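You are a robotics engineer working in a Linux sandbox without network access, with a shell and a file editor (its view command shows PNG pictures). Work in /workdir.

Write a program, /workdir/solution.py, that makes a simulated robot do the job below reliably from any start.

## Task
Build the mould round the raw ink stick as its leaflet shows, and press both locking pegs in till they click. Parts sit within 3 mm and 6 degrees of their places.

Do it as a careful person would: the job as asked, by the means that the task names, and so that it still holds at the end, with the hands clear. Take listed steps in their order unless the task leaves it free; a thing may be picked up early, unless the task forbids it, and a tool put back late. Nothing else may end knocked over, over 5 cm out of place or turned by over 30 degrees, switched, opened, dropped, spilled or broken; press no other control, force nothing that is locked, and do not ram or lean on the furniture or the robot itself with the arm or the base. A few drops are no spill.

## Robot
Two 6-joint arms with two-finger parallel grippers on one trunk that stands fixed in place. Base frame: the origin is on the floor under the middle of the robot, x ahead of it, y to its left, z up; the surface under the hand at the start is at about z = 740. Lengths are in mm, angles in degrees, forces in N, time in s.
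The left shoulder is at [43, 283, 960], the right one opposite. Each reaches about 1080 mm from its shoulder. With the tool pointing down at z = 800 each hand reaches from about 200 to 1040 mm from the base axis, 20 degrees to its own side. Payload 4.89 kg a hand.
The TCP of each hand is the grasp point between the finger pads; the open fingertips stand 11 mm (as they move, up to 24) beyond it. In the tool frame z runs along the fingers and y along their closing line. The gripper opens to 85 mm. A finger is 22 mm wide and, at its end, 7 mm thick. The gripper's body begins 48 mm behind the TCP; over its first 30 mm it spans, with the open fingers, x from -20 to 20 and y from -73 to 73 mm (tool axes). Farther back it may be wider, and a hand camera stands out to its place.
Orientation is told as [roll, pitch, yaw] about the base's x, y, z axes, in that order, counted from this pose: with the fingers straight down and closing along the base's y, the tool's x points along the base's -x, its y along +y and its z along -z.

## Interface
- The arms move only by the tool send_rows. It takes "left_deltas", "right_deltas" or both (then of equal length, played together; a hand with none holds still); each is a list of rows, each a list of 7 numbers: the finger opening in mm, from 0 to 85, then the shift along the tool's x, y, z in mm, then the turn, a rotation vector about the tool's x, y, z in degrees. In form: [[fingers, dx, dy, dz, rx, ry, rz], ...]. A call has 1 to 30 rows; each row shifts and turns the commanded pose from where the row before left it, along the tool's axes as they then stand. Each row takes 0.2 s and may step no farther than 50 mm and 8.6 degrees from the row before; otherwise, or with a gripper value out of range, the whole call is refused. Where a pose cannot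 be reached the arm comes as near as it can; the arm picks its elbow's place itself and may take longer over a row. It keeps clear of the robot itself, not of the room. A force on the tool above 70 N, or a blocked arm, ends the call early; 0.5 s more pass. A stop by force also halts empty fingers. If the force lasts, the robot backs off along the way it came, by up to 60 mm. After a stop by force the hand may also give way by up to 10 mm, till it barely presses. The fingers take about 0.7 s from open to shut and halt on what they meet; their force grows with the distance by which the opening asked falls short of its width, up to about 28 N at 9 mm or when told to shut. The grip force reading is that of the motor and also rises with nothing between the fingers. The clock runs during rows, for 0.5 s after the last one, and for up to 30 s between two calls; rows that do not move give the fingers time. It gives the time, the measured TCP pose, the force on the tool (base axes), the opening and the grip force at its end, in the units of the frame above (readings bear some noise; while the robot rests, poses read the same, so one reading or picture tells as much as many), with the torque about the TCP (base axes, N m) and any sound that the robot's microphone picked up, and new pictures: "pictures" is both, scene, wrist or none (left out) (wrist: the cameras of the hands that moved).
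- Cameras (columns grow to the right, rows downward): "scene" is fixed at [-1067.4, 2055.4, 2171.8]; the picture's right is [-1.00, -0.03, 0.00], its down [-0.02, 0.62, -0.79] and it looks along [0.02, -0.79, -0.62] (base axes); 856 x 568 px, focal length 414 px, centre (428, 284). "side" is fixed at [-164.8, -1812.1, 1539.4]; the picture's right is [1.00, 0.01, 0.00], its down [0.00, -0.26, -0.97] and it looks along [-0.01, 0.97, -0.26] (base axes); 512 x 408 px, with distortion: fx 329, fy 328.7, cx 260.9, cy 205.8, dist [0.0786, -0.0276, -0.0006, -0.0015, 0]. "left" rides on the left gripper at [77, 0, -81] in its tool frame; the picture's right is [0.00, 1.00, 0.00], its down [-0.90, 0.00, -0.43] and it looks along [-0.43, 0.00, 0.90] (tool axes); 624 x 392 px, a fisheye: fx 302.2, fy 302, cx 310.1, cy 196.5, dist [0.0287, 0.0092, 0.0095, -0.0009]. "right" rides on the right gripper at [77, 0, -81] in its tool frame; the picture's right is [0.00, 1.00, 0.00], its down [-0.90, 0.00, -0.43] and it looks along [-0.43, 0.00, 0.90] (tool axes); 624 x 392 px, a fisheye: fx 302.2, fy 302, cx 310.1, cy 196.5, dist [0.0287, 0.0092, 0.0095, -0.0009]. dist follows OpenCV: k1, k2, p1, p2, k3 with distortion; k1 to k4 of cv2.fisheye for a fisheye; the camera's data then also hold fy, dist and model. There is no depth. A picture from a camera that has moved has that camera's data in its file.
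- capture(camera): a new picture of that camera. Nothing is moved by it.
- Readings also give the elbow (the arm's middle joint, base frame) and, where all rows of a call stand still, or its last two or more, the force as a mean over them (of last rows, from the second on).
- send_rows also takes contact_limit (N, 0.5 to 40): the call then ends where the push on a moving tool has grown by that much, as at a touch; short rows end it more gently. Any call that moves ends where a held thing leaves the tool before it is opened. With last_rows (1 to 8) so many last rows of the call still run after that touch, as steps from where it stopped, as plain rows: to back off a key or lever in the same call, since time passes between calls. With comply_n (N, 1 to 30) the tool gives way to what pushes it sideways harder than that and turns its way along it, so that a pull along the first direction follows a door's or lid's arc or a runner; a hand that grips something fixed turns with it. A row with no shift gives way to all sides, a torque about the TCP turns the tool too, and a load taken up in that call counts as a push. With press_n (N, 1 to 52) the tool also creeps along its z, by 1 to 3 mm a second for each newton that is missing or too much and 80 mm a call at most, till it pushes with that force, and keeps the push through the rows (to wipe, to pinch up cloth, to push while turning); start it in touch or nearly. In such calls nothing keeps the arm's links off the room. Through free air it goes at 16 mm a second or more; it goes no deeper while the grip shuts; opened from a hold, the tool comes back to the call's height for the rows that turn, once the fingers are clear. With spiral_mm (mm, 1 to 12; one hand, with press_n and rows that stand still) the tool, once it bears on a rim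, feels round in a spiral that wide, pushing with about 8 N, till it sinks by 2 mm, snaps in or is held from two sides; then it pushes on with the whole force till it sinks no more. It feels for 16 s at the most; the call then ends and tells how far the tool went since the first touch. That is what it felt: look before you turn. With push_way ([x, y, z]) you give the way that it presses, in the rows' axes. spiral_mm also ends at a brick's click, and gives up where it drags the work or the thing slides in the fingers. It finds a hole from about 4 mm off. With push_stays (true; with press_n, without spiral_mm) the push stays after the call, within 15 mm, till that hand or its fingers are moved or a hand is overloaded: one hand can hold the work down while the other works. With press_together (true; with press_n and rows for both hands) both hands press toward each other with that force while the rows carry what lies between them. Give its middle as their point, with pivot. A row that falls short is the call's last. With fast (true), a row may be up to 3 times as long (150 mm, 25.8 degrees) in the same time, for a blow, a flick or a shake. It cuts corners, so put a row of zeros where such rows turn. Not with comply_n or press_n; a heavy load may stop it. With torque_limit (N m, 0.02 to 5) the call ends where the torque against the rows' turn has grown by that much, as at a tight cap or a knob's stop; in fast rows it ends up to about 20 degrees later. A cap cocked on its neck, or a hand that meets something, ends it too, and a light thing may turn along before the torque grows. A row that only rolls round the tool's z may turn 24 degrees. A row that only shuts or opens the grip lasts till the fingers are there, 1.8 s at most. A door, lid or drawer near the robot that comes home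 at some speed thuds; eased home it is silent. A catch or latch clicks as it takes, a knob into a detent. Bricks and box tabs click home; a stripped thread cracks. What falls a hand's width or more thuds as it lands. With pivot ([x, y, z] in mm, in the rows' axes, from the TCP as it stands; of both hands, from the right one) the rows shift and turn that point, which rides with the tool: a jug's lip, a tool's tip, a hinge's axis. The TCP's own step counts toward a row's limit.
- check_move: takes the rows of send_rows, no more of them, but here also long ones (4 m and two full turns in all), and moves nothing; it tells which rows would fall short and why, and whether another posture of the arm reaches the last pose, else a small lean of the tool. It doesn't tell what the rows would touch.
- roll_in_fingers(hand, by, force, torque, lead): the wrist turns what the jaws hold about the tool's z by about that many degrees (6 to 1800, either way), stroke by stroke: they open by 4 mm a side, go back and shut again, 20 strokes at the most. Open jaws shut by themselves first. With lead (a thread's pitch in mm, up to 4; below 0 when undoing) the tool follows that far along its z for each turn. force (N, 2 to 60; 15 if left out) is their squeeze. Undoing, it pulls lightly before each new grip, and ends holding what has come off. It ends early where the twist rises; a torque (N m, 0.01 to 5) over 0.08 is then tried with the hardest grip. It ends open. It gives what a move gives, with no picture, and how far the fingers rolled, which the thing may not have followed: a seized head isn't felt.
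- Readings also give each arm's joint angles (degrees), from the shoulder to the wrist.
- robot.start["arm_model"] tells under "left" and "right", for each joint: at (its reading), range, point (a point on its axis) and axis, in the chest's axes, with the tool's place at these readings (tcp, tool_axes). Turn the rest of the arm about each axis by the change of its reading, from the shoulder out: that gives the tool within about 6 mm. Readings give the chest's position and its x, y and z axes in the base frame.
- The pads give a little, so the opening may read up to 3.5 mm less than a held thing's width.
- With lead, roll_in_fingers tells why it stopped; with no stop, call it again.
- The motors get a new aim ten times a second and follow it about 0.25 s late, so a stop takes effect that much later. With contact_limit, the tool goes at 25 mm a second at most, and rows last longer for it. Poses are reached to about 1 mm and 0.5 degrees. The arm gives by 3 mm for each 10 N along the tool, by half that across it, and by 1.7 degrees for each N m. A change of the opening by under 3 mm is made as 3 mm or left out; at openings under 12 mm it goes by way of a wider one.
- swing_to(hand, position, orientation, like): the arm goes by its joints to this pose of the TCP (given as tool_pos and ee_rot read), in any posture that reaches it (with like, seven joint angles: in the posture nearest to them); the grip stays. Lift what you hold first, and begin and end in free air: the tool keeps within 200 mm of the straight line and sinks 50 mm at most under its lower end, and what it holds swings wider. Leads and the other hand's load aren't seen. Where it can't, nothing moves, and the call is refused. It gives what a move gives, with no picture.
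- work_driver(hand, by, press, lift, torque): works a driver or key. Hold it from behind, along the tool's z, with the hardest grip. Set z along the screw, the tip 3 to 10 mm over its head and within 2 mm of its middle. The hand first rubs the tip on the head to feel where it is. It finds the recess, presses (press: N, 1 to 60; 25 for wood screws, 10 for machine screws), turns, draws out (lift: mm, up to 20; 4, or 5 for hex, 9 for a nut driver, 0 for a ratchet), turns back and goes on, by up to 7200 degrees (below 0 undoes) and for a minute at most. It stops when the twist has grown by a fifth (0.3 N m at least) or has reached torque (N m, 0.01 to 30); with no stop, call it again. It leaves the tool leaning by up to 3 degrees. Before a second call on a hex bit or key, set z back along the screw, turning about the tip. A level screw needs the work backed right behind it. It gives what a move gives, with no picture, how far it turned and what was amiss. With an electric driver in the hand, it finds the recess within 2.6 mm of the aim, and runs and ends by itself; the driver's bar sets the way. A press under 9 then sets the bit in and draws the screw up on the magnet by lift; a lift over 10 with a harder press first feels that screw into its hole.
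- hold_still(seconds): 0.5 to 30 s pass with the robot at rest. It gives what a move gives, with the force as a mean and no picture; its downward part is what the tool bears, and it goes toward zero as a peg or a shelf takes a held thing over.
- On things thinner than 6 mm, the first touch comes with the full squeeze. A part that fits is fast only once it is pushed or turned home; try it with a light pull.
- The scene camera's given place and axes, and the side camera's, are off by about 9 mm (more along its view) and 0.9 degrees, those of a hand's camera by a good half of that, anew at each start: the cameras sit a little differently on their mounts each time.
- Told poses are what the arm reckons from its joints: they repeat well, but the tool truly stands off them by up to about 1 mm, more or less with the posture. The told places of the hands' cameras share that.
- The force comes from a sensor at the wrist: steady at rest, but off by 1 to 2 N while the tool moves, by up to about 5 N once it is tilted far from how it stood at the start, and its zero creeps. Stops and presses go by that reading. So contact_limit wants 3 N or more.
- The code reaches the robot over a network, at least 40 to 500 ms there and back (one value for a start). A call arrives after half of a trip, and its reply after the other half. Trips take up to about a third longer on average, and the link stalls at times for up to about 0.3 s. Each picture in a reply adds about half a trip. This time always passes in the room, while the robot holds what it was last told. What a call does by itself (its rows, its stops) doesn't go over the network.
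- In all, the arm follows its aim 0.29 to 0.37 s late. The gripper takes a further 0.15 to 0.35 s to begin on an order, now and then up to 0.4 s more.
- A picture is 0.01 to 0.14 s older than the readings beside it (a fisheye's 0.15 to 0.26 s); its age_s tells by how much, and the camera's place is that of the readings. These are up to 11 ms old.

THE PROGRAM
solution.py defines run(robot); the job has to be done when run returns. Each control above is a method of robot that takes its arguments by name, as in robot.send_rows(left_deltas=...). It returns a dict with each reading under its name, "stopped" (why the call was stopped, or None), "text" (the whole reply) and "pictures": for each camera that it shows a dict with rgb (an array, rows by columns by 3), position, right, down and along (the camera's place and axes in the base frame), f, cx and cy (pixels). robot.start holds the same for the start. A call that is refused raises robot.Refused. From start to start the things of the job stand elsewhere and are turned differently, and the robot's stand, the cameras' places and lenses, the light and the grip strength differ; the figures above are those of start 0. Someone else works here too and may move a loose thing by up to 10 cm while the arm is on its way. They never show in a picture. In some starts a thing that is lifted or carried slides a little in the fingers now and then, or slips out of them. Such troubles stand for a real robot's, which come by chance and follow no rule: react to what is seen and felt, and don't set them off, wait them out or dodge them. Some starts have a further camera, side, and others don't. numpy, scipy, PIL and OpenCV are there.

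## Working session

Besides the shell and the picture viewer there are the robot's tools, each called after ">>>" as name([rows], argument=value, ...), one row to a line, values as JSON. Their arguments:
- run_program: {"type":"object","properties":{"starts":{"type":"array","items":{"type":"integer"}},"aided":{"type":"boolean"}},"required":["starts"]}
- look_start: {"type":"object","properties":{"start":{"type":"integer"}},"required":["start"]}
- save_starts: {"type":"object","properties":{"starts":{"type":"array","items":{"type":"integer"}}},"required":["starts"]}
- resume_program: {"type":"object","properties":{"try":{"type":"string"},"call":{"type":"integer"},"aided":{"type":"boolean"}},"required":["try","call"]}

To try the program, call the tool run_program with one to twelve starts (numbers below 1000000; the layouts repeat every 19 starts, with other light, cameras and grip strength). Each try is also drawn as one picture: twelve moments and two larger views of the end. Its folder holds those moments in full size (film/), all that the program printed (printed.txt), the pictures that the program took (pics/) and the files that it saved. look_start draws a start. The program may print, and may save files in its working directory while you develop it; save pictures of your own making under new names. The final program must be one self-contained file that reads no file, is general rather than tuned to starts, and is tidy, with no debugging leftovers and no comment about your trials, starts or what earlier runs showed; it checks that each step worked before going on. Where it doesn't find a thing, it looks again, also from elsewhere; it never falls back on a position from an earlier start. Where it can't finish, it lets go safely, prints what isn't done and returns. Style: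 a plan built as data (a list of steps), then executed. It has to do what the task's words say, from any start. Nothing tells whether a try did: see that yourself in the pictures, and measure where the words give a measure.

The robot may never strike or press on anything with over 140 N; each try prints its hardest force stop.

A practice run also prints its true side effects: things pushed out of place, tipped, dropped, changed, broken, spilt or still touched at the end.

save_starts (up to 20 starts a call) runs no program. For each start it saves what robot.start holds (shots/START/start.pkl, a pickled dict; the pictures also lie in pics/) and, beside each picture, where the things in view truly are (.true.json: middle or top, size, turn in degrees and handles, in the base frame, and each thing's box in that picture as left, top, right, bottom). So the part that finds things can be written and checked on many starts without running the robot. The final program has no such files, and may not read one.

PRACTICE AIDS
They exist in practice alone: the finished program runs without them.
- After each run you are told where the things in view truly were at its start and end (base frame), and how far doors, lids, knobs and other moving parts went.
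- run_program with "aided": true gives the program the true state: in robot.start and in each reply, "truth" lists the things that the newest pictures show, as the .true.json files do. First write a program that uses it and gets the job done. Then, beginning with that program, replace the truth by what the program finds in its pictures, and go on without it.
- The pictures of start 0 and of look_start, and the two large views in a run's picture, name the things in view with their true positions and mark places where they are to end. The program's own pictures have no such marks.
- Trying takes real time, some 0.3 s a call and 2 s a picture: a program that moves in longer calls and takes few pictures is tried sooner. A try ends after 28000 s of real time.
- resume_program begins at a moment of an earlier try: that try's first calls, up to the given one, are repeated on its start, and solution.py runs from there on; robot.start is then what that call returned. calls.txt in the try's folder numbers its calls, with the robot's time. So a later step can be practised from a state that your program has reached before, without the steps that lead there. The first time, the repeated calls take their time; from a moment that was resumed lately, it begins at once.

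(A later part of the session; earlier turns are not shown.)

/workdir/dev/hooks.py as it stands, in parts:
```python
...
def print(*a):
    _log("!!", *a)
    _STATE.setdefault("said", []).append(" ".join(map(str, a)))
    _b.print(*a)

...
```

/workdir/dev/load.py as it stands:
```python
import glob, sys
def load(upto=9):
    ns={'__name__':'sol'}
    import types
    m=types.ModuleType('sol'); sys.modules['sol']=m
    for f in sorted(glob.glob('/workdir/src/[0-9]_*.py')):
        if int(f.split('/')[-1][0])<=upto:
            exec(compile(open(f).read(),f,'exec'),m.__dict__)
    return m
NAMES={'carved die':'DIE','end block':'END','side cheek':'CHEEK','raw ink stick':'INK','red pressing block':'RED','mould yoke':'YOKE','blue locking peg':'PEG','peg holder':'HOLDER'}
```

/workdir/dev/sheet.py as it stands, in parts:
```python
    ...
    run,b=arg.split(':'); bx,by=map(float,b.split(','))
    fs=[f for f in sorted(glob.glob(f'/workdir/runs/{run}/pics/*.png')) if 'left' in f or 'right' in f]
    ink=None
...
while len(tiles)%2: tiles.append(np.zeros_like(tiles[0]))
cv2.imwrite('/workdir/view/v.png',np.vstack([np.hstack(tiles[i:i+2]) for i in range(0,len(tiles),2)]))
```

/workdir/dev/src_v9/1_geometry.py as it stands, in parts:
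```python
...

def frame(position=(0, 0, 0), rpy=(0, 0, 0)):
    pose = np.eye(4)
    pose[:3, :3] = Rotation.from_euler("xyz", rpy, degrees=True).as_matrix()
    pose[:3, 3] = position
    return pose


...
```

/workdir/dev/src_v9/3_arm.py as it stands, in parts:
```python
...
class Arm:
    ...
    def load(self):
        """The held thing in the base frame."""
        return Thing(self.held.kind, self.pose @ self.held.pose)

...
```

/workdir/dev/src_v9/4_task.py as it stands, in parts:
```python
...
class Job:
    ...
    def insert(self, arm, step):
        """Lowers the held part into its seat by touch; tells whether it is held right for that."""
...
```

```bash
cd /workdir && ls runs/049_start90013/pics | sed -n 1,120p | tr '\n' ' '; echo; ls dev; cat build.sh; cat dev/mkresume.py; cat dev/lg.sh
```

```text
000_left.json 000_left.png 000_right.json 000_right.png 000_scene.json 000_scene.png 000_side.json 000_side.png 004_left.json 004_left.png 006_left.json 006_left.png 010_right.json 010_right.png 013_right.json 013_right.png 016_right.json 016_right.png 019_right.json 019_right.png 023_right.json 023_right.png 026_right.json 026_right.png 028_right.json 028_right.png 031_right.json 031_right.png 034_right.json 034_right.png 039_left.json 039_left.png 042_left.json 042_left.png 046_left.json 046_left.png 049_left.json 049_left.png 051_left.json 051_left.png 054_left.json 054_left.png 056_left.json 056_left.png 059_left.json 059_left.png 061_left.json 061_left.png 067_left.json 067_left.png 074_left.json 074_left.png 076_left.json 076_left.png 079_left.json 079_left.png 081_left.json 081_left.png 084_left.json 084_left.png 086_left.json 086_left.png 092_left.json 092_left.png 095_left.json 095_left.png 1000_left.json 1000_left.png 1002_left.json 1002_left.png 1004_left.json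 1004_left.png 1006_left.json 1006_left.png 1011_left.json 1011_left.png 1013_left.json 1013_left.png 1019_left.json 1019_left.png 1024_left.json 1024_left.png 1026_left.json 1026_left.png 102_left.json 102_left.png 1032_left.json 1032_left.png 1038_left.json 1038_left.png 1040_left.json 1040_left.png 1046_left.json 1046_left.png 1051_left.json 1051_left.png 1053_left.json 1053_left.png 1060_left.json 1060_left.png 1062_left.json 1062_left.png 1064_left.json 1064_left.png 1066_left.json 1066_left.png 1068_left.json 1068_left.png 1070_left.json 1070_left.png 1075_left.json 1075_left.png 1077_left.json 1077_left.png 107_left.json 107_left.png 1083_left.json 1083_left.png 1088_left.json 1088_left.png 
ba0.py
cam0.py
cols.pkl
colstat.py
ed.py
edge0.py
ends.py
exp_drag.py
exp_drag2.py
exp_drop.py
exp_finger.py
exp_leaf.py
explore_old.py
faces.py
final_v6.py
final_v7.py
final_v8.py
final_v9.py
fit2.py
fitbase.npy
fitbase.py
hooks.py
layouts.pkl
leafs.py
lg.sh
lib0.py
lib1.py
load.py
mkjob.py
mkresume.py
patch.py
resume_head.py
seatstats.py
sheet.py
src_v1
src_v2
src_v3
src_v4
src_v5
src_v6
src_v7
src_v8
src_v9
stress.py
t_70032.py
t_aim.py
t_chain.py
t_detect.py
t_drag2.py
t_drag416.py
t_five.py
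t_held.py
t_layout.py
t_layouts.py
t_leaf.py
t_loc.py
t_review.py
t_review2.py
t_self.py
t_self2.py
t_self3.py
t_self4.py
t_sight.py
t_size.py
t_travel.py
unused.py
vw.py
#!/bin/bash
# build.sh [final | drop_rate [max_drops]]
cd /workdir
cat src/[0-9]_*.py > solution.py
if [ "$1" != final ]; then sed -e "s/@SAB@/${1:-0}/" -e "s/@MAXD@/${2:-8}/" dev/hooks.py >> solution.py; fi
python3 -c "import solution" && rm -rf __pycache__ && wc -l solution.py
"""mkresume.py RUN VIEW : solution.py that goes on from a logged view; prints the call to resume at"""
import sys,os,base64,subprocess; sys.path.insert(0,'/workdir/dev')
from mkjob import *
run,n=sys.argv[1],int(sys.argv[2])
job,arm,v=mkjob(run,n)
metas=[pickle.load(open(f'{rundir(run)}/v{k:03d}.pkl','rb')) for k in range(n+1)]
arms={}
for m in metas:
    if m['base'] is not None: arms[m['side']]=(m['mount'].tolist(),m['base'].tolist())
for line in open(f'{rundir(run)}/log.txt'):
    if line.startswith('  calibrated') and line.split()[1] not in arms:
        a,b=eval('['+line.split(None,2)[2].replace('] [','],[')+']'); arms[line.split()[1]]=(S.posed(np.array(a)).tolist(),S.posed(np.array(b)).tolist())
state=dict(arms=arms,side=arm.side,leaflets=[t.pose.tolist() for t in job.leaflets],loose=[(t.kind.name,t.pose.tolist()) for t in job.loose+job.fallen],
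  seated=[(S.PLAN.index(s),t.pose.tolist()) for s,t in job.seated.items()],
  maps=base64.b64encode(cv2.imencode('.png',np.dstack([job.bare,(job.outside>0).astype(np.uint8),job.bare]))[1]).decode())
subprocess.run(['/workdir/build.sh','0'])
open('/workdir/solution.py','a').write(open('/workdir/dev/resume_head.py').read()+'''
_S = %r
def run(robot):
    import base64
    job = _resumed(robot)
    for arm in job.arms:
        arm.mount, arm.base = map(np.array, _S["arms"][arm.side])
    job.arm = job.arms[_S["side"] == "right"]
    job.leaflets = [Thing(LEAFLET, np.array(p)) for p in _S["leaflets"]]
    for name, p in _S["loose"]:
        job.note(Thing(next(k for k in LOOSE_KINDS if k.name == name), np.array(p)))
    job.done.add(PLAN[0])
    for i, p in _S["seated"]:
        job.seated[PLAN[i]] = Thing(PLAN[i].kind, np.array(p))
        job.done |= {s for s in PLAN if s.seat == PLAN[i].seat}
    maps = cv2.imdecode(np.frombuffer(base64.b64decode(_S["maps"]), np.uint8), 1)
    job.bare, job.outside = maps[..., 0].copy(), cv2.distanceTransform(maps[..., 1].copy(), cv2.DIST_L2, 3) * GRID
    try:
        execute(job, robot.Refused)
    finally:
        job.withdraw()
    print("left over", [step.name for step in PLAN if step not in job.done])
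''' % state)
t=[l for l in open(f'{rundir(run)}/log.txt') if l.startswith(f'  view{n} ')][0].split()[1][2:]
print('time',t,[l.strip() for l in open(f'{rundir(run)}/calls.txt') if f' {t} s' in l])
#!/bin/bash
# lg.sh run_start [extra exclusion]
grep -v "  stock\|  sight\|  base\|  approach\|  view\|  grip\|  calibrated\|  leaflets${2:+\\|$2}" /workdir/runs/$1/log.txt | sed -e 's/\.0\([],)]\)/\1/g' -e 's/-0\([],]\)/0\1/g' -e 's/, /,/g' -e "s/'contact_limit': //" -e 's/view//g'
```

```bash
cd /workdir && cat > dev/strip.py <<'EOF'
"""strip.py RUN first count [cols] : contact sheet of a run's hand pictures with the hand's pose"""
import sys, glob, json, os, cv2, numpy as np
sys.path.insert(0,'/workdir'); sys.dont_write_bytecode=True
from scipy.spatial.transform import Rotation
run,first,count=sys.argv[1],int(sys.argv[2]),int(sys.argv[3]); cols=int(sys.argv[4]) if len(sys.argv)>4 else 4
M=np.eye(4); M[:3,:3]=Rotation.from_matrix(np.column_stack([[0,1,0],[0.9,0,0.43],[0.43,0,-0.9]])).as_matrix(); M[:3,3]=(-77,0,81)
fs=[f for f in glob.glob(f'/workdir/runs/{run}/pics/*.png') if 'left' in f or 'right' in f]
num=lambda f:int(os.path.basename(f).split('_')[0])
fs=[f for f in sorted(fs,key=num) if num(f)>=first][:count]
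W=1260//cols; H=W*392//624; tiles=[]
for f in fs:
    m=json.load(open(f[:-3]+'json')); P=np.eye(4)
    P[:3,:3]=Rotation.from_matrix(np.column_stack([m['right'],m['down'],m['along']])).as_matrix(); P[:3,3]=m['position']
    h=P@np.linalg.inv(M); s=np.r_[h[:3,3],Rotation.from_matrix(h[:3,:3]).as_euler('xyz',degrees=True)].round().astype(int)
    t=cv2.resize(cv2.imread(f),(W,H),interpolation=cv2.INTER_AREA)
    cv2.putText(t,os.path.basename(f)[:-4]+' '+','.join(map(str,s)),(2,12),0,0.4,(0,0,255),1); tiles.append(t)
    print(os.path.basename(f),s)
while len(tiles)%cols: tiles.append(np.zeros_like(tiles[0]))
cv2.imwrite('/workdir/view/v.png',np.vstack([np.hstack(tiles[i:i+cols]) for i in range(0,len(tiles),cols)]))
EOF
python3 dev/strip.py 049_start90013 59 20
```

```text
059_left.png [668 307 886   0   0 -65]
061_left.png [669 307 797   0   0 -65]
067_left.png [669 307 787   0   0 -65]
074_left.png [703 241 916   0  20   0]
076_left.png [704 185 884   0 -15 110]
079_left.png [622 206 879   0 -20  30]
081_left.png [622 276 879   0 -20 -30]
084_left.png [ 704  298  884    0  -15 -110]
086_left.png [ 685  294  794    0  -25 -155]
092_left.png [ 684  293  783    0  -25 -155]
095_left.png [ 606 -108  799    0  -25 -120]
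102_left.png [ 606 -108  794    0  -25 -120]
107_left.png [ 606 -108  784    0  -25 -120]
110_left.png [ 606 -109  800    0  -25 -120]
117_left.png [ 606 -110  794    0  -25 -120]
122_left.png [ 606 -110  784    0  -25 -120]
125_left.png [ 606 -110  800    0  -25 -120]
132_left.png [ 606 -110  795    0  -25 -120]
137_left.png [ 605 -110  784    0  -25 -120]
143_left.png [ 620 -121  917    0   20    0]
```

View /workdir/view/v.png

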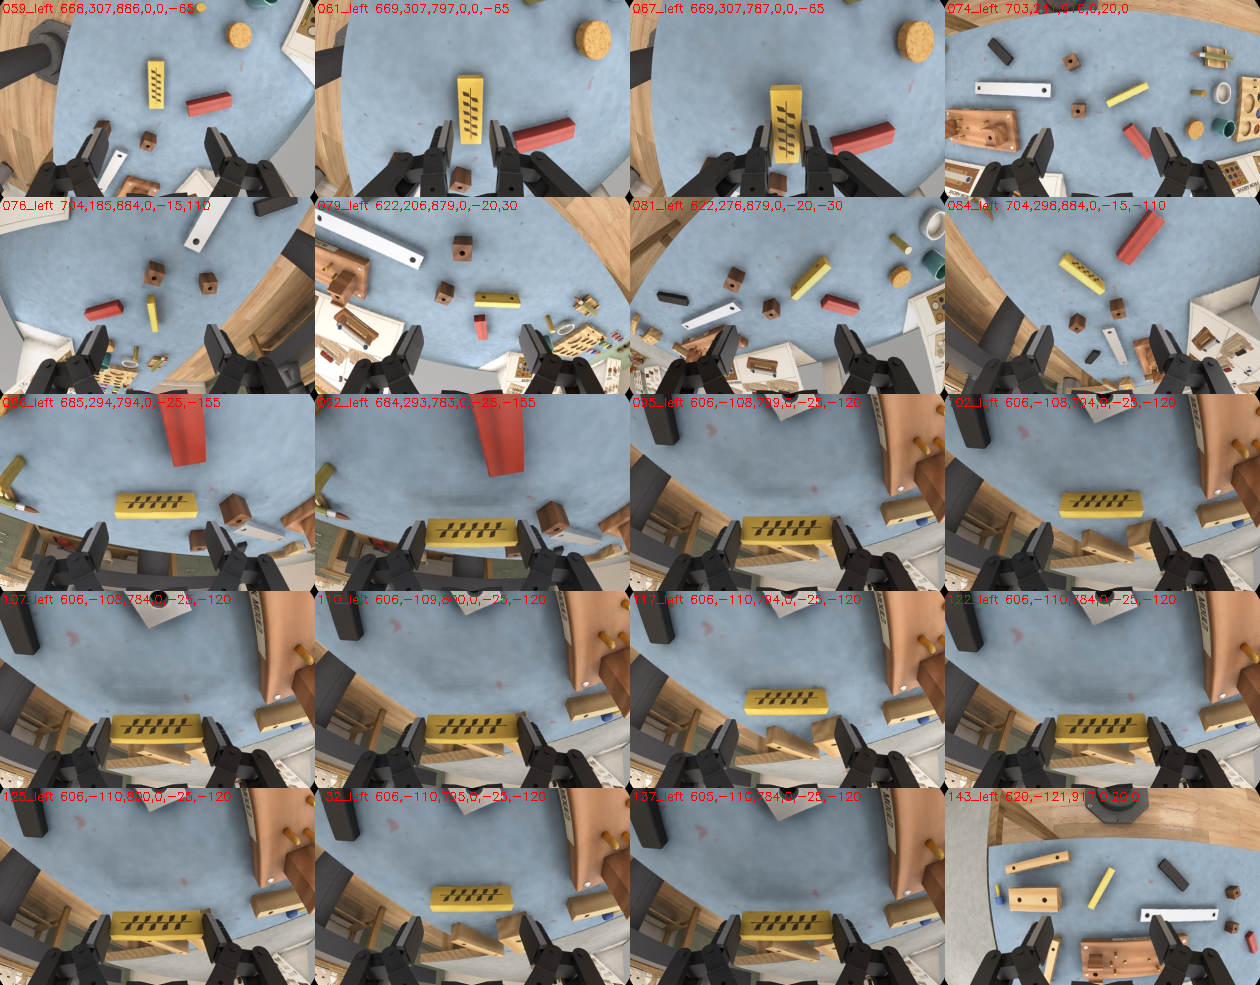

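```bash
cd /workdir && cat src/3_arm.py
```

```text
# ---------------------------------------------------------------- the arms

TO_TOOL = np.array([-1.0, 1.0, -1.0])
OUT_OF_REACH = "out of reach"
# The open gripper and its camera. Near the forearm they make the robot swing aside by itself.
HAND_BULK = np.vstack([box_skin((44, 146, 60), (0, 0, 55), 15), (-90, 0, 85)])
READING_NOISE = np.diag([0.4] * 3 + [0.14] * 3) ** 2    # how far the hand rests from the commanded pose


def between(start, goal, step, turn):
    """Evenly spaced waypoints after start, up to goal."""
    roll, pitch, yaw = np.abs(goal[3:] - start[3:])
    count = np.ceil(max(norm(goal[:3] - start[:3]) / step, np.hypot(pitch, roll + yaw) / turn, 1))
    return list(np.linspace(start, goal, int(count) + 1)[1:])


def filled(corners, step):
    """Waypoints a row apart on the way from the first corner through all the others."""
    return [point for start, goal in zip(corners, corners[1:]) for point in between(start, goal, step, 8)]


class Chain:
    """The joints of an arm, to tell which poses it reaches and how easily."""

    def __init__(self, model, chest, home):
        moving = norm(model["axis"], axis=1) > 0.5
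        self.points = np.array(model["point"])[moving] + chest
        self.axes = np.array(model["axis"])[moving]
        self.room = (np.array(model["range"]) - np.array(model["at"])[:, None])[moving]
        self.home = home

    def forward(self, turns):
        """The hand's pose, and the joints' points and axes, after these turns from the home posture."""
        pose, points, axes = np.eye(4), [], []
        for point, axis, turn in zip(self.points, self.axes, turns):
            points.append(apply(pose, point))
            axes.append(pose[:3, :3] @ axis)
            joint = np.eye(4)
            joint[:3, :3] = cv2.Rodrigues(axis * turn)[0]
            joint[:3, 3] = point - joint[:3, :3] @ point
            pose = pose @ joint
        return pose @ posed(self.home), np.array(points), np.array(axes)

    def reach(self, pose):
        """The play left at a pose (below 0 if it is out of reach), and the places of the wrist's joints.

        Play is the least of the degrees to a joint's end or a straight wrist, and the mm to the arm's own links.
        """
        turns, waypoint = np.zeros(len(self.axes)), self.waypoint(pose)
        for goal in between(self.home, waypoint, 150, 35) + [waypoint] * 5:
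            goal = posed(goal)
            pose, points, axes = self.forward(turns)
            miss = np.r_[goal[:3, 3] - pose[:3, 3], 200 * np.radians(turn_of(goal @ inv(pose)))]
            slopes = np.hstack([np.cross(axes, pose[:3, 3] - points), 200 * axes])
            turns += np.linalg.solve(slopes @ slopes.T + 100 * np.eye(len(turns)), slopes @ miss)
        turns = np.degrees(turns)
        wrist_bend = np.degrees(np.arccos(min(1, abs(axes[-1] @ axes[-3]))))
        elbow, wrist, knuckle = points[-4:-1]
        links = np.vstack([np.linspace(elbow, wrist, 20), np.linspace(wrist, 1.5 * wrist - 0.5 * knuckle, 5)])
        play = min((turns - self.room[:, 0]).min(), (self.room[:, 1] - turns).min(), wrist_bend - 22,
                   cdist(apply(pose, HAND_BULK), links).min() - 75)
        return play if norm(miss) < 1 else -1, np.vstack([points[-3:-1], points[-1] + 100 * pose[:3, 2]])

    def waypoint(self, pose):
        """The waypoint of a pose, its yaw wound the way that the wrist can turn."""
        numbers = spelled(pose)
        bearing = np.degrees(np.arctan2(*(pose[:3, 3] - self.points[0])[1::-1]))
        numbers[5] = (numbers[5] - bearing + 180) % 360 + bearing - 180
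        return numbers


class Arm:
    """An arm with its camera. Rows add up on the commanded pose; aim is the estimate of that pose."""

    def __init__(self, robot, side):
        self.robot, self.side, self.reply, self.heard = robot, side, robot.start, ""
        self.sign = 1 if side == "left" else -1
        self.aim, self.doubt, self.asked = self.reading(), READING_NOISE.copy(), OPEN
        self.chain = Chain(robot.start["arm_model"][side], robot.start["chest position"], self.reading())
        camera = robot.start["pictures"][side]
        axes = Rotation.from_matrix(np.column_stack([camera["right"], camera["down"], camera["along"]]))
        self.mount = inv(self.pose) @ frame(camera["position"], axes.as_euler("xyz", degrees=True))
        self.base = None    # the base's pose as this arm reckons it
        self.held = None    # the thing in the fingers, with its pose in the hand's frame
        self.span = 0.0    # the opening with which it was taken

    def reading(self):
        return np.r_[self.reply[f"{self.side}_tool_pos"], self.reply[f"{self.side}_ee_rot"]].astype(float)

    @property
    def pose(self):
        return posed(self.reading())

    @property
    def opening(self):
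        return self.reply[f"{self.side}_opening"]

    @property
    def load(self):
        """The held thing in the base frame."""
        return Thing(self.held.kind, self.pose @ self.held.pose)

    @property
    def has_lost_hold(self):
        return self.held is not None and self.opening < self.span - 4

    def waypoint(self, pose):
        """The waypoint of a pose, with the yaw nearest to the present one."""
        numbers = spelled(pose)
        numbers[5] += 360 * round((self.aim[5] - numbers[5]) / 360)
        return numbers

    def send(self, waypoints, **options):
        """Sends one row for each waypoint; returns why the arm stopped early, or None."""
        self.heard = ""
        for first in range(0, len(waypoints), 30):
            path = [self.aim] + waypoints[first:first + 30]
            steps = [inv(posed(a)) @ posed(b) for a, b in zip(path, path[1:])]
            rows = [[self.asked, *(step[:3, 3] * TO_TOOL), *(turn_of(step) * TO_TOOL)] for step in steps]
            self.reply = self.robot.send_rows(**{f"{self.side}_deltas": np.round(rows, 4).tolist()},
                                              pictures="none", **options)
            self.heard += self.reply["text"]
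            self.aim = path[-1]
            stop = OUT_OF_REACH if OUT_OF_REACH in self.reply["text"] else self.reply["stopped"]
            if stop:
                self.aim = self.chain.waypoint(self.pose)
                self.doubt = READING_NOISE + np.diag([0, 0, 25, 0, 0, 0])
            if self.has_lost_hold:
                raise Setback(f"the {self.held.kind.name} slipped from the fingers")
            if stop:
                return stop
            lever = np.eye(6)
            lever[:3, 3:] = np.cross(np.radians(path[-1][:3] - path[0][:3]), np.eye(3))
            self.doubt = lever @ self.doubt @ lever.T + READING_NOISE * np.diag([0.1] * 3 + [0.005] * 3)
        return None

    def follow(self, waypoints, step):
        """Moves through waypoints in free air, comes to rest, and corrects the aim by the reading.

        An arm that gets to the end of its reach comes back the way that it went.
        """
        path = filled([self.aim, *waypoints], step)
        stop = self.send(path + path[-1:] * 4)
        if stop == OUT_OF_REACH:
            passed = path[:np.argmin(norm(path - self.aim, axis=1))]
            self.send(filled([self.aim, *passed[::-1]], step))
        if stop:
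            raise Setback(f"the {self.side} arm stopped: {stop}")
        aim = posed(self.aim)
        miss = np.r_[self.pose[:3, 3] - aim[:3, 3], turn_of(self.pose @ inv(aim))]
        if miss @ inv(self.doubt + READING_NOISE) @ miss > 150:
            self.aim, self.doubt = self.chain.waypoint(self.pose), 25 * READING_NOISE
            raise Setback(f"the {self.side} arm fell short")
        gain = self.doubt @ inv(self.doubt + READING_NOISE)
        self.doubt = self.doubt - gain @ self.doubt
        shift, turn = np.split(gain @ miss, 2)
        self.aim = self.waypoint(frame(aim[:3, 3] + shift, turn) @ frame(rpy=self.aim[3:]))

    def move(self, *poses, step=35.0):
        self.follow([self.waypoint(pose) for pose in poses for _ in range(2)][:-1], step)

    def lift(self, height):
        self.move(raised(posed(self.aim), height), step=8)

    def approach(self, pose):
        """Comes down onto a pose, and again if the joints' dead band has left the hand aside."""
        order = pose
        for _ in range(3):
            self.move(raised(order, 12), order, step=8)
            miss = spelled(inv(pose) @ self.pose)
            if norm(miss[:2]) < 0.5 and abs(miss[5]) < 0.25:
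                break
            order = order @ inv(posed(0.7 * miss))

    def feel(self, shifts, limit, step=1.0):
        """Moves slowly through places given from the present one; tells whether it met something."""
        path = filled([self.aim, *(self.aim + np.r_[shift, 0, 0, 0] for shift in shifts)], step)
        return self.send(path, contact_limit=limit) is not None

    def grip(self, opening):
        self.asked = float(opening)
        self.send([self.aim] * 4)

    def look(self):
        picture = self.robot.capture(camera=self.side)["pictures"][self.side]
        return View(picture, self.pose, self.opening, self.mount)
```

```bash
cd /workdir && cat dev/mkjob.py dev/hooks.py dev/resume_head.py; sed -n 1,60p dev/t_travel.py
```

```text
import sys,time; sys.path.insert(0,'/workdir/dev')
from vw import *
class R:
    Refused=RuntimeError
def mkjob(run,n,bare=True):
    st=int(run.split('start')[1]); import os
    r=R(); r.start=pickle.load(open(f'/workdir/shots/{st if os.path.exists(f"/workdir/shots/{st}") else st%19}/start.pkl','rb'))
    job=S.Job(r); v=get(run,n); m=v.meta
    for a in job.arms: a.base=m['base']
    arm=job.arm=job.arms[m['side']=='right']; arm.mount=m['mount']
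    arm.reply=dict(r.start); p=S.spelled(m['hand']); arm.reply.update({f'{arm.side}_tool_pos':p[:3],f'{arm.side}_ee_rot':p[3:],f'{arm.side}_opening':m['opening']}); arm.aim=p
    job.leaflets=[S.Thing(S.LEAFLET,p) for p in m['leaflets']]
    for nme,p in m['loose']: job.note(S.Thing(KINDS[nme],p))
    fits=[s for s in S.PLAN if s.action=='fit']
    for nme,p in m['seated']:
        job.seated[min((s for s in fits if s.kind.name==nme),key=lambda s:np.linalg.norm(p[:3,3]-s.seat))]=S.Thing(KINDS[nme],p)
    if m['held']: arm.held=S.Thing(KINDS[m['held'][0]],m['held'][1]); arm.span=m['opening']
    first=next(mm for mm in (pickle.load(open(f'{rundir(run)}/v{k:03d}.pkl','rb')) for k in range(10,40)) if mm['loose'])
    pts=np.vstack([S.apply(p,KINDS[nme].shape.corners) for nme,p in first['loose']]+[S.apply(first['base'],S.BASE.shape.corners)])
    job.outside=cv2.distanceTransform(1-S.footprint(pts),cv2.DIST_L2,3)*S.GRID
    if bare:
        lines=open(f'{rundir(run)}/log.txt').read().split('\n'); last=None; ks=[0,1,2,3]
        for l in lines:
            if l.startswith('  view'): last=int(l.split()[0][4:])
            if l.startswith('> hunt'): pass
            if l.startswith('  stock') and 18<last<n: ks.append(last)
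        for k in ks:
            w=get(run,k); cells=S.table_grid(S.TABLE); px=w.project(cells)
            steep=w.shows(px)&(np.linalg.norm(cells-w.eye,axis=2)<1.5*(w.eye[2]-S.TABLE))
            job.bare[steep]=w.likeness('table',px)[steep]>0.5
    return job,arm,v


# ---------------------------------------------------------------- development hooks
import pickle, time as _time, builtins as _b, sys as _sys, random as _random
_N = [0]
_STATE = {}
_SABOTAGE = @SAB@
_MAXDROPS = @MAXD@

def _log(*a):
    with open("log.txt", "a") as f:
        _b.print(*a, file=f)

def print(*a):
    _log("!!", *a)
    _STATE.setdefault("said", []).append(" ".join(map(str, a)))
    _b.print(*a)

def _fmt(x):
    if isinstance(x, np.ndarray) and x.shape == (4, 4):
        return str(spelled(x).round(1).tolist())
    if isinstance(x, Thing):
        return f"{x.kind.name}:{x.score:.2f}@{_fmt(x.pose)}"
    if isinstance(x, (Step, Kind)):
        return x.name
    if isinstance(x, Grasp):
        return f"grasp(w{x.width} m{x.moves} c{x.cost:.0f} {_fmt(x.pose)})"
    if isinstance(x, Arm):
        return x.side
    if isinstance(x, (list, tuple)):
        return "[" + ", ".join(_fmt(v) for v in x) + "]"
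    if isinstance(x, View):
        return f"view{x.number}"
    if isinstance(x, np.ndarray):
        return str(x.round(1).tolist())
    if isinstance(x, float):
        return f"{x:.2f}"
    return str(x)

def _wrap(cls, name, after=None, before=False):
    inner = getattr(cls, name)
    def outer(self, *a, **k):
        if before:
            _log(f"> {name} {_fmt(a)}")
        r = inner(self, *a, **k)
        if after:
            after(self, r, *a, **k)
        return r
    setattr(cls, name, outer)

def _truth(reply):
    t = reply.get("truth")
    return [] if not t else t["things"] if isinstance(t, dict) else t

def _look2(self):
    reply = self.robot.capture(camera=self.side)
    picture = reply["pictures"][self.side]
    view = View(picture, self.pose, self.opening, self.mount)
    view.number = _N[0]; _N[0] += 1
    view.truth = _truth(reply)
    meta = dict(picture={k: v for k, v in picture.items() if k != "rgb"}, hand=self.pose, opening=self.opening, mount=self.mount, absolute=True, side=self.side, base=self.base,
                held=None if not self.held else (self.held.kind.name, self.held.pose), truth=view.truth)
    job = _STATE.get("job")
    meta["loose"] = [(t.kind.name, t.pose) for t in job.loose + job.fallen]
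    meta["seated"] = [(t.kind.name, t.pose) for t in job.seated.values()]
    meta["leaflets"] = [t.pose for t in job.leaflets]
    meta["png"] = cv2.imencode(".png", picture["rgb"][:, :, ::-1])[1]
    pickle.dump(meta, open(f"v{view.number:03d}.pkl", "wb"))
    _log(f"  view{view.number} t={self.reply['time']} {self.side} {_fmt(self.pose)} open {self.opening}")
    if self.held and view.truth:
        near = min(view.truth, key=lambda t: norm(np.array(t["centre"]) - (self.pose @ self.held.pose)[:3, 3]))
        _log("  TRUE in hand", near["name"], apply(inv(self.pose), near["centre"]).round(1), near["yaw"], near["tilt"])
    return view
Arm.look = _look2

def _sent(self, r, waypoints, **k):
    sound = [line for line in self.heard.split("\n") if line.startswith("heard")]
    if r or k or sound:
        _log(f"  send t={self.reply['time']} {k} -> {str(r)[:70]} {sound} at {_fmt(self.pose)} aimz {self.aim[2]:.1f} F {self.reply[self.side + '_wrist_force']} open {self.opening}")
_wrap(Arm, "send", _sent)
_wrap(Arm, "grip", lambda s, r, o: _log(f"  grip {o:.1f} -> {s.opening} force {s.reply[s.side + '_grasp_force']}"))
_wrap(Arm, "approach", lambda s, r, p: _log(f"  approach miss {_fmt(inv(p) @ s.pose)}"))
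def _init(s, r, robot):
    _STATE.update(job=s, dice=_random.Random(int(robot.start["left_tool_pos"][0] * 10)), drops=0)
_wrap(Job, "__init__", _init)
_wrap(Job, "take_stock", lambda s, r, *a: _log("  stock", [f"{t.kind.name}:{t.score:.2f}@{spelled(t.pose)[[0, 1, 5]].round().tolist()}" for t in s.loose]))
_wrap(Job, "survey", lambda s, r, *a: _log("  leaflets", _fmt(s.leaflets)))
_follow = Arm.follow
def _follow2(self, waypoints, step):
    start, doubt = self.aim, np.sqrt(np.diag(self.doubt))
    try:
        return _follow(self, waypoints, step)
    except Setback as e:
        _log("  FOLLOW", e, "from", _fmt(start), "to", _fmt(waypoints[-1]), "at", _fmt(self.pose), "doubt", doubt.round(2).tolist(), "joints", self.reply[self.side + "_joint angles"], "F", self.reply[self.side + "_wrist_force"], self.reply["stopped"])
        raise
Arm.follow = _follow2
_wrap(Job, "calibrate_camera", lambda s, r, arm, *a: _log("  calibrated", arm.side, _fmt(arm.mount), _fmt(arm.base)))
_wrap(Job, "measure_held", lambda s, r, arm, *a: _log("  held", _fmt(arm.held)))
_wrap(Job, "take", lambda s, r, arm, t, g: _log("  taken", _fmt(arm.held)), before=True)
_wrap(Job, "measure_base", lambda s, r, arm, *a: _log("  base", _fmt(inv(arm.base) @ r)))
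for _name in ("fit", "press", "set_down", "recover", "line_up", "hunt", "note", "review", "inspect", "drag", "clear_round"):
    if hasattr(Job, _name):
        _wrap(Job, _name, before=True)
_best = best
def best(choices):
    if _sys._getframe(1).f_code.co_name == "measure_held":
        hand = _STATE["job"].arm.pose
        _log("  hyp", [f"{m:.2f} {_fmt(inv(hand) @ p)}" for m, p in choices])
    return _best(choices)
_measure = measure
def measure(view, kind, guess, *a, **k):
    r = _measure(view, kind, guess, *a, **k)
    if _sys._getframe(1).f_code.co_name not in ("<listcomp>", "detect", "sight_base"):
        _log(f"  measure {_sys._getframe(1).f_code.co_name} {_fmt(r)} from {_fmt(guess)}")
    return r
_freely = measure_freely
def measure_freely(views, kind, guess, *a, **k):
    r = _freely(views, kind, guess, *a, **k)
    if _sys._getframe(1).f_code.co_name == "review":
        _log(f"  reviewed {_fmt(r)} from {_fmt(guess)}")
    return r
_locate = locate
def locate(views, kind, centre, others, *a):
    t0 = _time.time()
    r = _locate(views, kind, centre, others, *a)
    pickle.dump(dict(views=[v.number for v in views], kind=kind.name, centre=centre, others=[(t.kind.name, t.pose) for t in others], found=(r.score, r.pose)),
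                open(f"loc{views[0].number:03d}_{kind.name[:3]}{len(others)}.pkl", "wb"))
    true = {(t["name"], tuple(t["centre"]), t["yaw"], t["tilt"]) for v in views for t in v.truth if kind.name.split()[-1] in t["name"] and kind.name.split()[0] in t["name"]}
    _log(f"  located {_fmt(r)} in {_fmt(views)} ({_time.time() - t0:.0f}s) TRUE {[t[1:] for t in true]}")
    return r

if _SABOTAGE:
    _travel = Job.travel
    def _travel2(self, arm, pose):
        dice = _STATE["dice"]
        if arm.held and _STATE["drops"] < _MAXDROPS and dice.random() < _SABOTAGE:
            _STATE["drops"] += 1
            share = dice.choice([0, 1, dice.random(), dice.random(), dice.uniform(0.7, 1)])
            point = arm.aim + share * (arm.chain.waypoint(pose) - arm.aim)
            point[2] = max(point[2], CARRY)
            _travel(self, arm, posed(point))
            tip = posed(arm.aim) @ frame(rpy=(dice.gauss(0, 8), dice.gauss(0, 5), 0))
            arm.move(tip)
            held, arm.held = arm.held, None
            arm.grip(min(OPEN, arm.span + 6)); arm.grip(SHUT)
            arm.held = held
            _log("  SABOTAGE at", _fmt(arm.pose), round(share, 2))
            raise Setback(f"test drop of the {held.kind.name}")
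        return _travel(self, arm, pose)
    Job.travel = _travel2


_START = {'stopped': None, 'time': 0.0, 'left_tool_pos': [652.4, 212.6, 1058.9], 'left_ee_rot': [0.0, 0.1, 0.0], 'left_wrist_force': [0.0, 0.0, 0.0], 'left_wrist_torque': [0.0, 0.0, 0.0], 'left_opening': 85.1, 'left_grasp_force': 0.0, 'left_joint angles': [7.0, 17.4, 0.0, 82.1, 99.4, 90.0, 6.9], 'left_elbow': [185.1, 397.7, 1365.9], 'right_tool_pos': [570.1, -308.7, 1061.6], 'right_ee_rot': [0.0, 0.0, 0.0], 'right_wrist_force': [0.0, 0.0, 0.0], 'right_wrist_torque': [0.0, 0.0, 0.0], 'right_opening': 85.1, 'right_grasp_force': 0.1, 'right_joint angles': [-2.6, 2.8, 0.0, 99.1, 101.9, 90.0, -2.6], 'right_elbow': [80.8, -414.2, 1383.9], 'chest position': [0.2, 0.0, 960.0], 'chest axes': [[1.0, 0.0, 0.0], [0.0, 1.0, 0.0], [0.0, 0.0, 1.0]], 'arm_model': {'left': {'at': [6.95, 17.36, 0.0, 82.14, 99.44, 89.98, 6.91], 'range': [[-170.0, 170.0], [-95.0, 112.0], [0.0, 0.0], [2.0, 164.0], [-66.0, 273.0], [-170.0, 170.0], [-175.0, 175.0]], 'point': [[60.0, 420.0, 0.0], [43.3, 283.0, 0.0], [43.3, 283.0, 0.0], [185.1, 397.7, 405.6], [568.8, 350.9, 340.9], [553.5, 224.8, 340.9], [652.6, 212.7, 240.8]], 'axis': [[0.0, 0.0, -1.0], [0.1211, 0.9926, 0.0], [0.0, 0.0, 0.0], [0.1211, 0.9926, 0.0], [-0.1211, -0.9926, 0.0], [0.9926, -0.1211, -0.0012], [0.0012, 0.0002, 1.0]], 'slides': [False, False, False, False, False, False, False], 'tcp': [652.4, 212.7, 98.7], 'tool_axes': [[-1.0, 0.0008, 0.0012], [0.0008, 1.0, -0.0002], [-0.0012, -0.0002, -1.0]]}, 'right': {'at': [-2.59, 2.8, 0.0, 99.08, 101.88, 89.96, -2.59], 'range': [[-170.0, 170.0], [-95.0, 112.0], [0.0, 0.0], [2.0, 164.0], [-66.0, 273.0], [-170.0, 170.0], [-175.0, 175.0]], 'point': [[60.0, -420.0, 0.0], [66.2, -282.1, 0.0], [66.2, -282.1, 0.0], [81.1, -413.9, 424.5], [464.3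, -431.3, 343.8], [470.0, -304.4, 343.8], [569.9, -308.9, 243.8]], 'axis': [[0.0, 0.0, 1.0], [0.0452, 0.999, 0.0], [0.0, 0.0, 0.0], [0.0452, 0.999, 0.0], [-0.0452, -0.999, 0.0], [-0.999, 0.0452, -0.0001], [0.0001, 0.0007, -1.0]], 'slides': [False, False, False, False, False, False, False], 'tcp': [570.0, -308.8, 101.8], 'tool_axes': [[-1.0, -0.0001, -0.0001], [-0.0001, 1.0, 0.0007], [0.0001, 0.0007, -1.0]]}}, 'pictures': {'left': {'position': [576.1, 213.2, 1140.6], 'right': [0.0013, 1.0, -0.0003], 'down': [0.903, -0.001, 0.4296], 'along': [0.4296, -0.0008, -0.903]}, 'right': {'position': [492.0, -309.1, 1143.7], 'right': [0.0005, 1.0, 0.0007], 'down': [0.9024, -0.0008, 0.4308], 'along': [0.4308, 0.0003, -0.9024]}}}
class _Proxy:
    def __init__(self, robot):
        self._r, self.start, self.Refused = robot, _START, robot.Refused
    def __getattr__(self, name):
        return getattr(self._r, name)

def _resumed(robot):
    job = Job(_Proxy(robot))
    for arm in job.arms:
        arm.reply = robot.start
        arm.aim = arm.chain.waypoint(arm.pose)
    return job
import sys,pickle,time,importlib.util,numpy as np
def mod(path,name):
    spec=importlib.util.spec_from_file_location(name,path); m=importlib.util.module_from_spec(spec); sys.modules[name]=m; spec.loader.exec_module(m); return m
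S=mod(sys.argv[1],'S'); seed=int(sys.argv[2]); N=int(sys.argv[3])
class R: Refused=RuntimeError
r=R(); r.start=pickle.load(open('/workdir/shots/0/start.pkl','rb'))
job=S.Job(r); rng=np.random.default_rng(seed)
out=[]; LEANS=eval(sys.argv[4])
for i in range(N):
    arm=job.arms[rng.integers(2)]
    bx,by=rng.choice([697,747,797]),rng.choice([-50,0,50])
    arm.base=S.frame((bx,by,760),(0,0,90))
    job.leaflets=[S.Thing(S.LEAFLET,S.frame((bx+100,by,740),(0,0,90)))]
    skin=S.gripper_skin(40)
    def pose(near=None):
        while True:
            xy=(rng.uniform(520,900),rng.uniform(-350,350)) if near is None or rng.random()<.5 else near[:2,3]+rng.normal(0,20,2)
            lean=rng.choice(LEANS)
            rpy=(0,lean*rng.choice([-1,1,1]),rng.uniform(-180,180))
            p=S.frame((*xy,rng.uniform(790,900)),rpy)
            if job.ease(arm,p,S.carried(p))>S.EASY and S.clearance(job.things(arm),S.apply(p,skin))>8: return p
    a=pose(); b=pose(a)
    arm.aim=arm.chain.waypoint(a); arm.asked=40
    got=[]; arm.follow=lambda w,step: got.extend(w)
    t=time.time()
    try: job.travel(arm,b)
    except S.Setback as e: print("REFUSED",arm.side,bx,by,S.spelled(a).round(),S.spelled(b).round()); continue
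    t=time.time()-t
    path=[arm.aim]
    for w in got: path+=S.between(path[-1],w,41,8)
    reach=min(arm.chain.reach(S.posed(p))[0] for p in path)
    room=min(S.clearance(job.leaflets,S.apply(S.posed(p),skin)) for p in path)
    out.append((reach,room,t))
    if reach<2 or room<3: print(arm.side,bx,by,S.spelled(a).round(),S.spelled(b).round(),round(reach,1),round(room,1),round(t,1))
out=np.array(out); print('bad reach',(out[:,0]<2).sum(),'bad room',(out[:,1]<3).sum(),'of',N,'time',out[:,2].mean().round(2),out[:,2].max().round(1))
```

>>> save_starts(starts=[90013])

```text
shots/90013: start.pkl, pics/000_scene.true.json, pics/000_right.true.json, pics/000_left.true.json, pics/000_side.true.json
```

```bash
cd /workdir && nproc && free -g | head -2 && cat dev/t_layouts.py | head -50; cat dev/vw.py | head -40; python3 - <<'EOF'
import pickle
d=pickle.load(open('/workdir/dev/layouts.pkl','rb')); print(type(d)); 
try:
    print(list(d)[:3]); k=list(d)[0]; print(d[k])
except Exception as e: print(e)
EOF
ls runs | awk -F_start '{print $1}' | sort -u | tr '\n' ' '; for d in runs/*; do [ -f $d/log.txt ] && echo -n "$(basename $d) "; done
```

```text
2
               total        used        free      shared  buff/cache   available
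Mem:               3           0           3           0           0           3
import sys; sys.path.insert(0,'/workdir/dev')
from mkjob import *
L=pickle.load(open('/workdir/dev/layouts.pkl','rb'))
def layout_job(k,turn=0):
    r=R(); r.start=pickle.load(open(f'/workdir/shots/{k}/start.pkl','rb')); job=S.Job(r)
    h=[t for t in L[k] if t['name']=='peg holder']
    cap=[t for t in L[k] if t['name']=='brass brush cap']; cane=[t for t in L[k] if t['name']=='blue-bound cane']
    c=(np.array(h[0]['centre'][:2])+(130,198)) if h else np.array(cap[0]['centre'][:2])+(77,-485)
    base=S.frame((*c,760),(0,0,90))
    for a in job.arms: a.base=base
    lf=[t for t in L[k] if t['name']=='mould leaflet']
    job.leaflets=[S.Thing(S.LEAFLET,S.frame((lf[0]['centre'][0]-98 if lf else c[0]+95,lf[0]['centre'][1] if lf else c[1],740),(0,0,90)))]
    for t in L[k]:
        if t['name'] in NAMES:
            kind=getattr(S,NAMES[t['name']])
            job.loose.append(S.Thing(kind,S.frame((*t['centre'][:2],740+kind.size[2]/2),(0,0,t['yaw']+(turn if kind is S.PEG else 0)))))
    pts=np.vstack([S.apply(t.pose,t.kind.shape.corners) for t in job.loose+job.mould(base)])
    job.outside=cv2.distanceTransform(1-S.footprint(pts),cv2.DIST_L2,3)*S.GRID
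    job.bare[:]=1
    return job
if __name__=='__main__':
  for k in sorted(L):
    job=layout_job(k); out=[]
    for step in S.PLAN:
        if step.action!='fit': continue
        things=job.find(step.kind)
        if step.kind is S.PEG:
            th=things[0]; res=[]
            for turn in (0,90,180,270):
                t2=S.Thing(S.PEG,th.pose@S.frame(rpy=(0,0,turn))); job.forget(th); job.loose.append(t2)
                ch=job.choose_grasp(t2,step); res.append('X' if not ch else str(ch[1].moves)+('s' if ch[1].width<10 else 'e' if ch[1].width>40 else '')); job.forget(t2)
            out.append('peg'+'/'.join(res))
        else:
            for th in things:
                ch=job.choose_grasp(th,step)
                if ch: break
            out.append(f"{step.kind.name.split()[0][:4]}:"+('X' if not ch else f"{ch[0].side[0]}{ch[1].moves}c{ch[1].cost:.0f}"))
            job.forget(th)
        job.seated[step]=S.Thing(step.kind,S.seat_poses(step,np.eye(4))[0])
    print(k,' '.join(out),flush=True)
import sys,pickle,glob; sys.path.insert(0,'/workdir/dev')
from load import *
import numpy as np, cv2
S=load(4)
KINDS={k.name:k for k in S.LOOSE_KINDS+(S.BASE,)}
def rundir(r): return glob.glob(f"/workdir/runs/{r}")[0] if "_" in str(r) else glob.glob(f"/workdir/runs/{int(r):03d}_*")[0]
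def get(r,n,mount=None):
    m=pickle.load(open(f'{rundir(r)}/v{int(n):03d}.pkl','rb'))
    pic=dict(m['picture']); pic['rgb']=cv2.imdecode(m['png'],1)[:,:,::-1].copy()
    if not m.get('absolute'):
        told=np.eye(4); told[:3,:3]=S.Rotation.from_matrix(np.column_stack([pic['right'],pic['down'],pic['along']])).as_matrix(); told[:3,3]=pic['position']
        m['mount']=np.linalg.inv(m['hand'])@told@m['mount']
    v=S.View(pic,m['hand'],m['opening'],m['mount'] if mount is None else mount); v.rgb=pic['rgb']; v.meta=m
    return v
def draw(v,things,k=3,crop=None,mask=True,gamma=0.75):
    rgb=(255*(v.rgb/255.)**gamma).astype(np.uint8)
    img=cv2.resize(rgb[:,:,::-1],None,fx=k,fy=k,interpolation=cv2.INTER_CUBIC)
    if mask:
        cs,_=cv2.findContours(cv2.resize(v.clear,None,fx=k,fy=k,interpolation=cv2.INTER_NEAREST),cv2.RETR_LIST,cv2.CHAIN_APPROX_NONE)
        cv2.drawContours(img,cs,-1,(255,128,0),1)
    for t,col in things:
        _,px,_,_=v.edges(t.kind.shape,t.pose,[o for o,_ in things if o is not t and o.kind is not t.kind])
        for p in px: cv2.circle(img,(int((p[0]+.5)*k),int((p[1]+.5)*k)),1,col,-1)
    if crop: img=img[crop[1]*k:crop[3]*k,crop[0]*k:crop[2]*k]
    return img
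def scene(v):
    m=v.meta; out=[]
    if m['base'] is not None:
        out.append((S.Thing(S.BASE,m['base']),(0,255,255)))
        out+=[(S.Thing(KINDS[n],m['base']@p),(255,255,0)) for n,p in m['seated']]
    if m['held']: out.append((S.Thing(KINDS[m['held'][0]],m['hand']@m['held'][1]),(0,255,0)))
    out+=[(S.Thing(KINDS[n],p),(255,0,255)) for n,p in m['loose']]
    return out
if __name__=='__main__':
    r=sys.argv[1]; mode=sys.argv[2]; ims=[]
    for n in sys.argv[3:]:
        v=get(r,n)
        if mode=='full': im=draw(v,scene(v),k=1 if len(sys.argv)>7 else 2 if len(sys.argv)==4 else 1)
        elif mode=='raw': im=draw(v,[],k=1 if len(sys.argv)>4 else 2,mask=False)
        elif mode=='rawc': im=draw(v,[],k=3,crop=(210,110,410,340),mask=False)
<class 'dict'>
[3, 9, 13]
[{'name': 'carved die', 'centre': [679.0, 339.0, 746.0], 'size': [80.0, 24.0, 12.0], 'yaw': 40.0, 'tilt': 0, 'foot_top_z': [740.0, 752.0], 'box': [59, 241, 73, 245]}, {'name': 'end block', 'centre': [530.0, 227.0, 754.0], 'size': [24.0, 24.0, 28.0], 'yaw': 111.0, 'tilt': 0, 'foot_top_z': [740.0, 768.0], 'box': [93, 237, 98, 242]}, {'name': 'side cheek', 'centre': [740.0, -293.0, 754.0], 'size': [130.0, 16.0, 28.0], 'yaw': -49.0, 'tilt': 0, 'foot_top_z': [740.0, 768.0]}, {'name': 'end block', 'centre': [476.0, 5.0, 754.0], 'size': [24.0, 24.0, 28.0], 'yaw': -178.0, 'tilt': 0, 'foot_top_z': [740.0, 768.0]}, {'name': 'side cheek', 'centre': [725.0, -179.0, 754.0], 'size': [130.0, 16.0, 28.0], 'yaw': -29.0, 'tilt': 0, 'foot_top_z': [740.0, 768.0], 'box': [106, 220, 113, 227]}, {'name': 'raw ink stick', 'centre': [529.0, 165.0, 746.0], 'size': [77.0, 22.0, 12.0], 'yaw': 13.0, 'tilt': 0, 'foot_top_z': [740.0, 752.0], 'box': [97, 237, 107, 240]}, {'name': 'red pressing block', 'centre': [734.0, 187.0, 749.0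], 'size': [80.0, 24.0, 18.0], 'yaw': -89.0, 'tilt': 0, 'foot_top_z': [740.0, 758.0], 'box': [70, 234, 80, 239]}, {'name': 'mould yoke', 'centre': [600.0, 121.0, 746.0], 'size': [192.0, 26.0, 12.0], 'yaw': 89.0, 'tilt': 0, 'foot_top_z': [740.0, 752.0], 'box': [86, 231, 107, 240]}, {'name': 'blue locking peg', 'centre': [542.0, -57.0, 749.0], 'size': [19.0, 19.0, 44.0], 'yaw': 179.0, 'tilt': 90, 'foot_top_z': [738.0, 760.0]}, {'name': 'blue locking peg', 'centre': [510.0, -298.0, 749.0], 'size': [19.0, 19.0, 44.0], 'yaw': -163.0, 'tilt': 90, 'foot_top_z': [740.0, 759.0]}, {'name': 'peg holder', 'centre': [567.0, -198.0, 756.0], 'size': [100.0, 44.0, 32.0], 'yaw': -90.0, 'tilt': 0, 'foot_top_z': [740.0, 772.0]}, {'name': 'brass brush cap', 'centre': [620.0, 485.0, 761.0], 'size': [13.0, 13.0, 42.0], 'yaw': -90.0, 'tilt': 0, 'foot_top_z': [740.0, 782.0]}, {'name': 'cork stopper', 'centre': [697.0, 487.0, 751.0], 'size': [40.0, 40.0, 22.0], 'yaw': -90.0, 'tilt': 0, 'foot_top_z': [740.0, 762.0], 'box': [43, 247, 50, 252]}, {'name': 'mould leaflet', 'centre': [906.0, -17.0, 873.0], 'size': [420.0, 193.0, 265.0], 'yaw': -91.0, 'tilt': 0, 'foot_top_z': [740.0, 1005.0], 'box': [45, 193, 102, 237]}]
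002 003 004 005 008 009 010 011 012 013 014 015 016 017 018 019 020 021 022 023 024 025 026 027 028 029 030 031 032 033 034 035 036 037 038 039 040 041 042 043 044 045 046 047 048 049 010_start1 010_start4 011_start1 011_start6 012_start100 012_start101 012_start102 012_start103 013_start104 013_start105 013_start106 013_start107 013_start108 013_start109 013_start110 013_start111 014_start1 014_start3 015_start106 015_start112 015_start113 015_start114 015_start115 015_start118 016_start36 017_start4 018_start4 019_start200 019_start201 019_start202 019_start203 019_start204 019_start205 019_start206 019_start207 019_start208 019_start209 020_start210 020_start211 020_start212 020_start213 020_start214 020_start215 020_start216 020_start217 020_start218 021_start1 021_start13 021_start16 021_start5 022_start300 022_start301 022_start302 022_start303 022_start304 022_start305 022_start306 022_start307 023_start3 024_start3 025_start303 025_start400 025_start403 025_start410 025_start416 026_start401 026_start402 026_start404 026_start405 026_start406 026_start416 030_start70002 033_start70013 039_start70032 045_start70032 046_start108 046_start304 046_start36 046_start401 046_start402 046_start410 046_start416 046_start70032 047_start416 
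```

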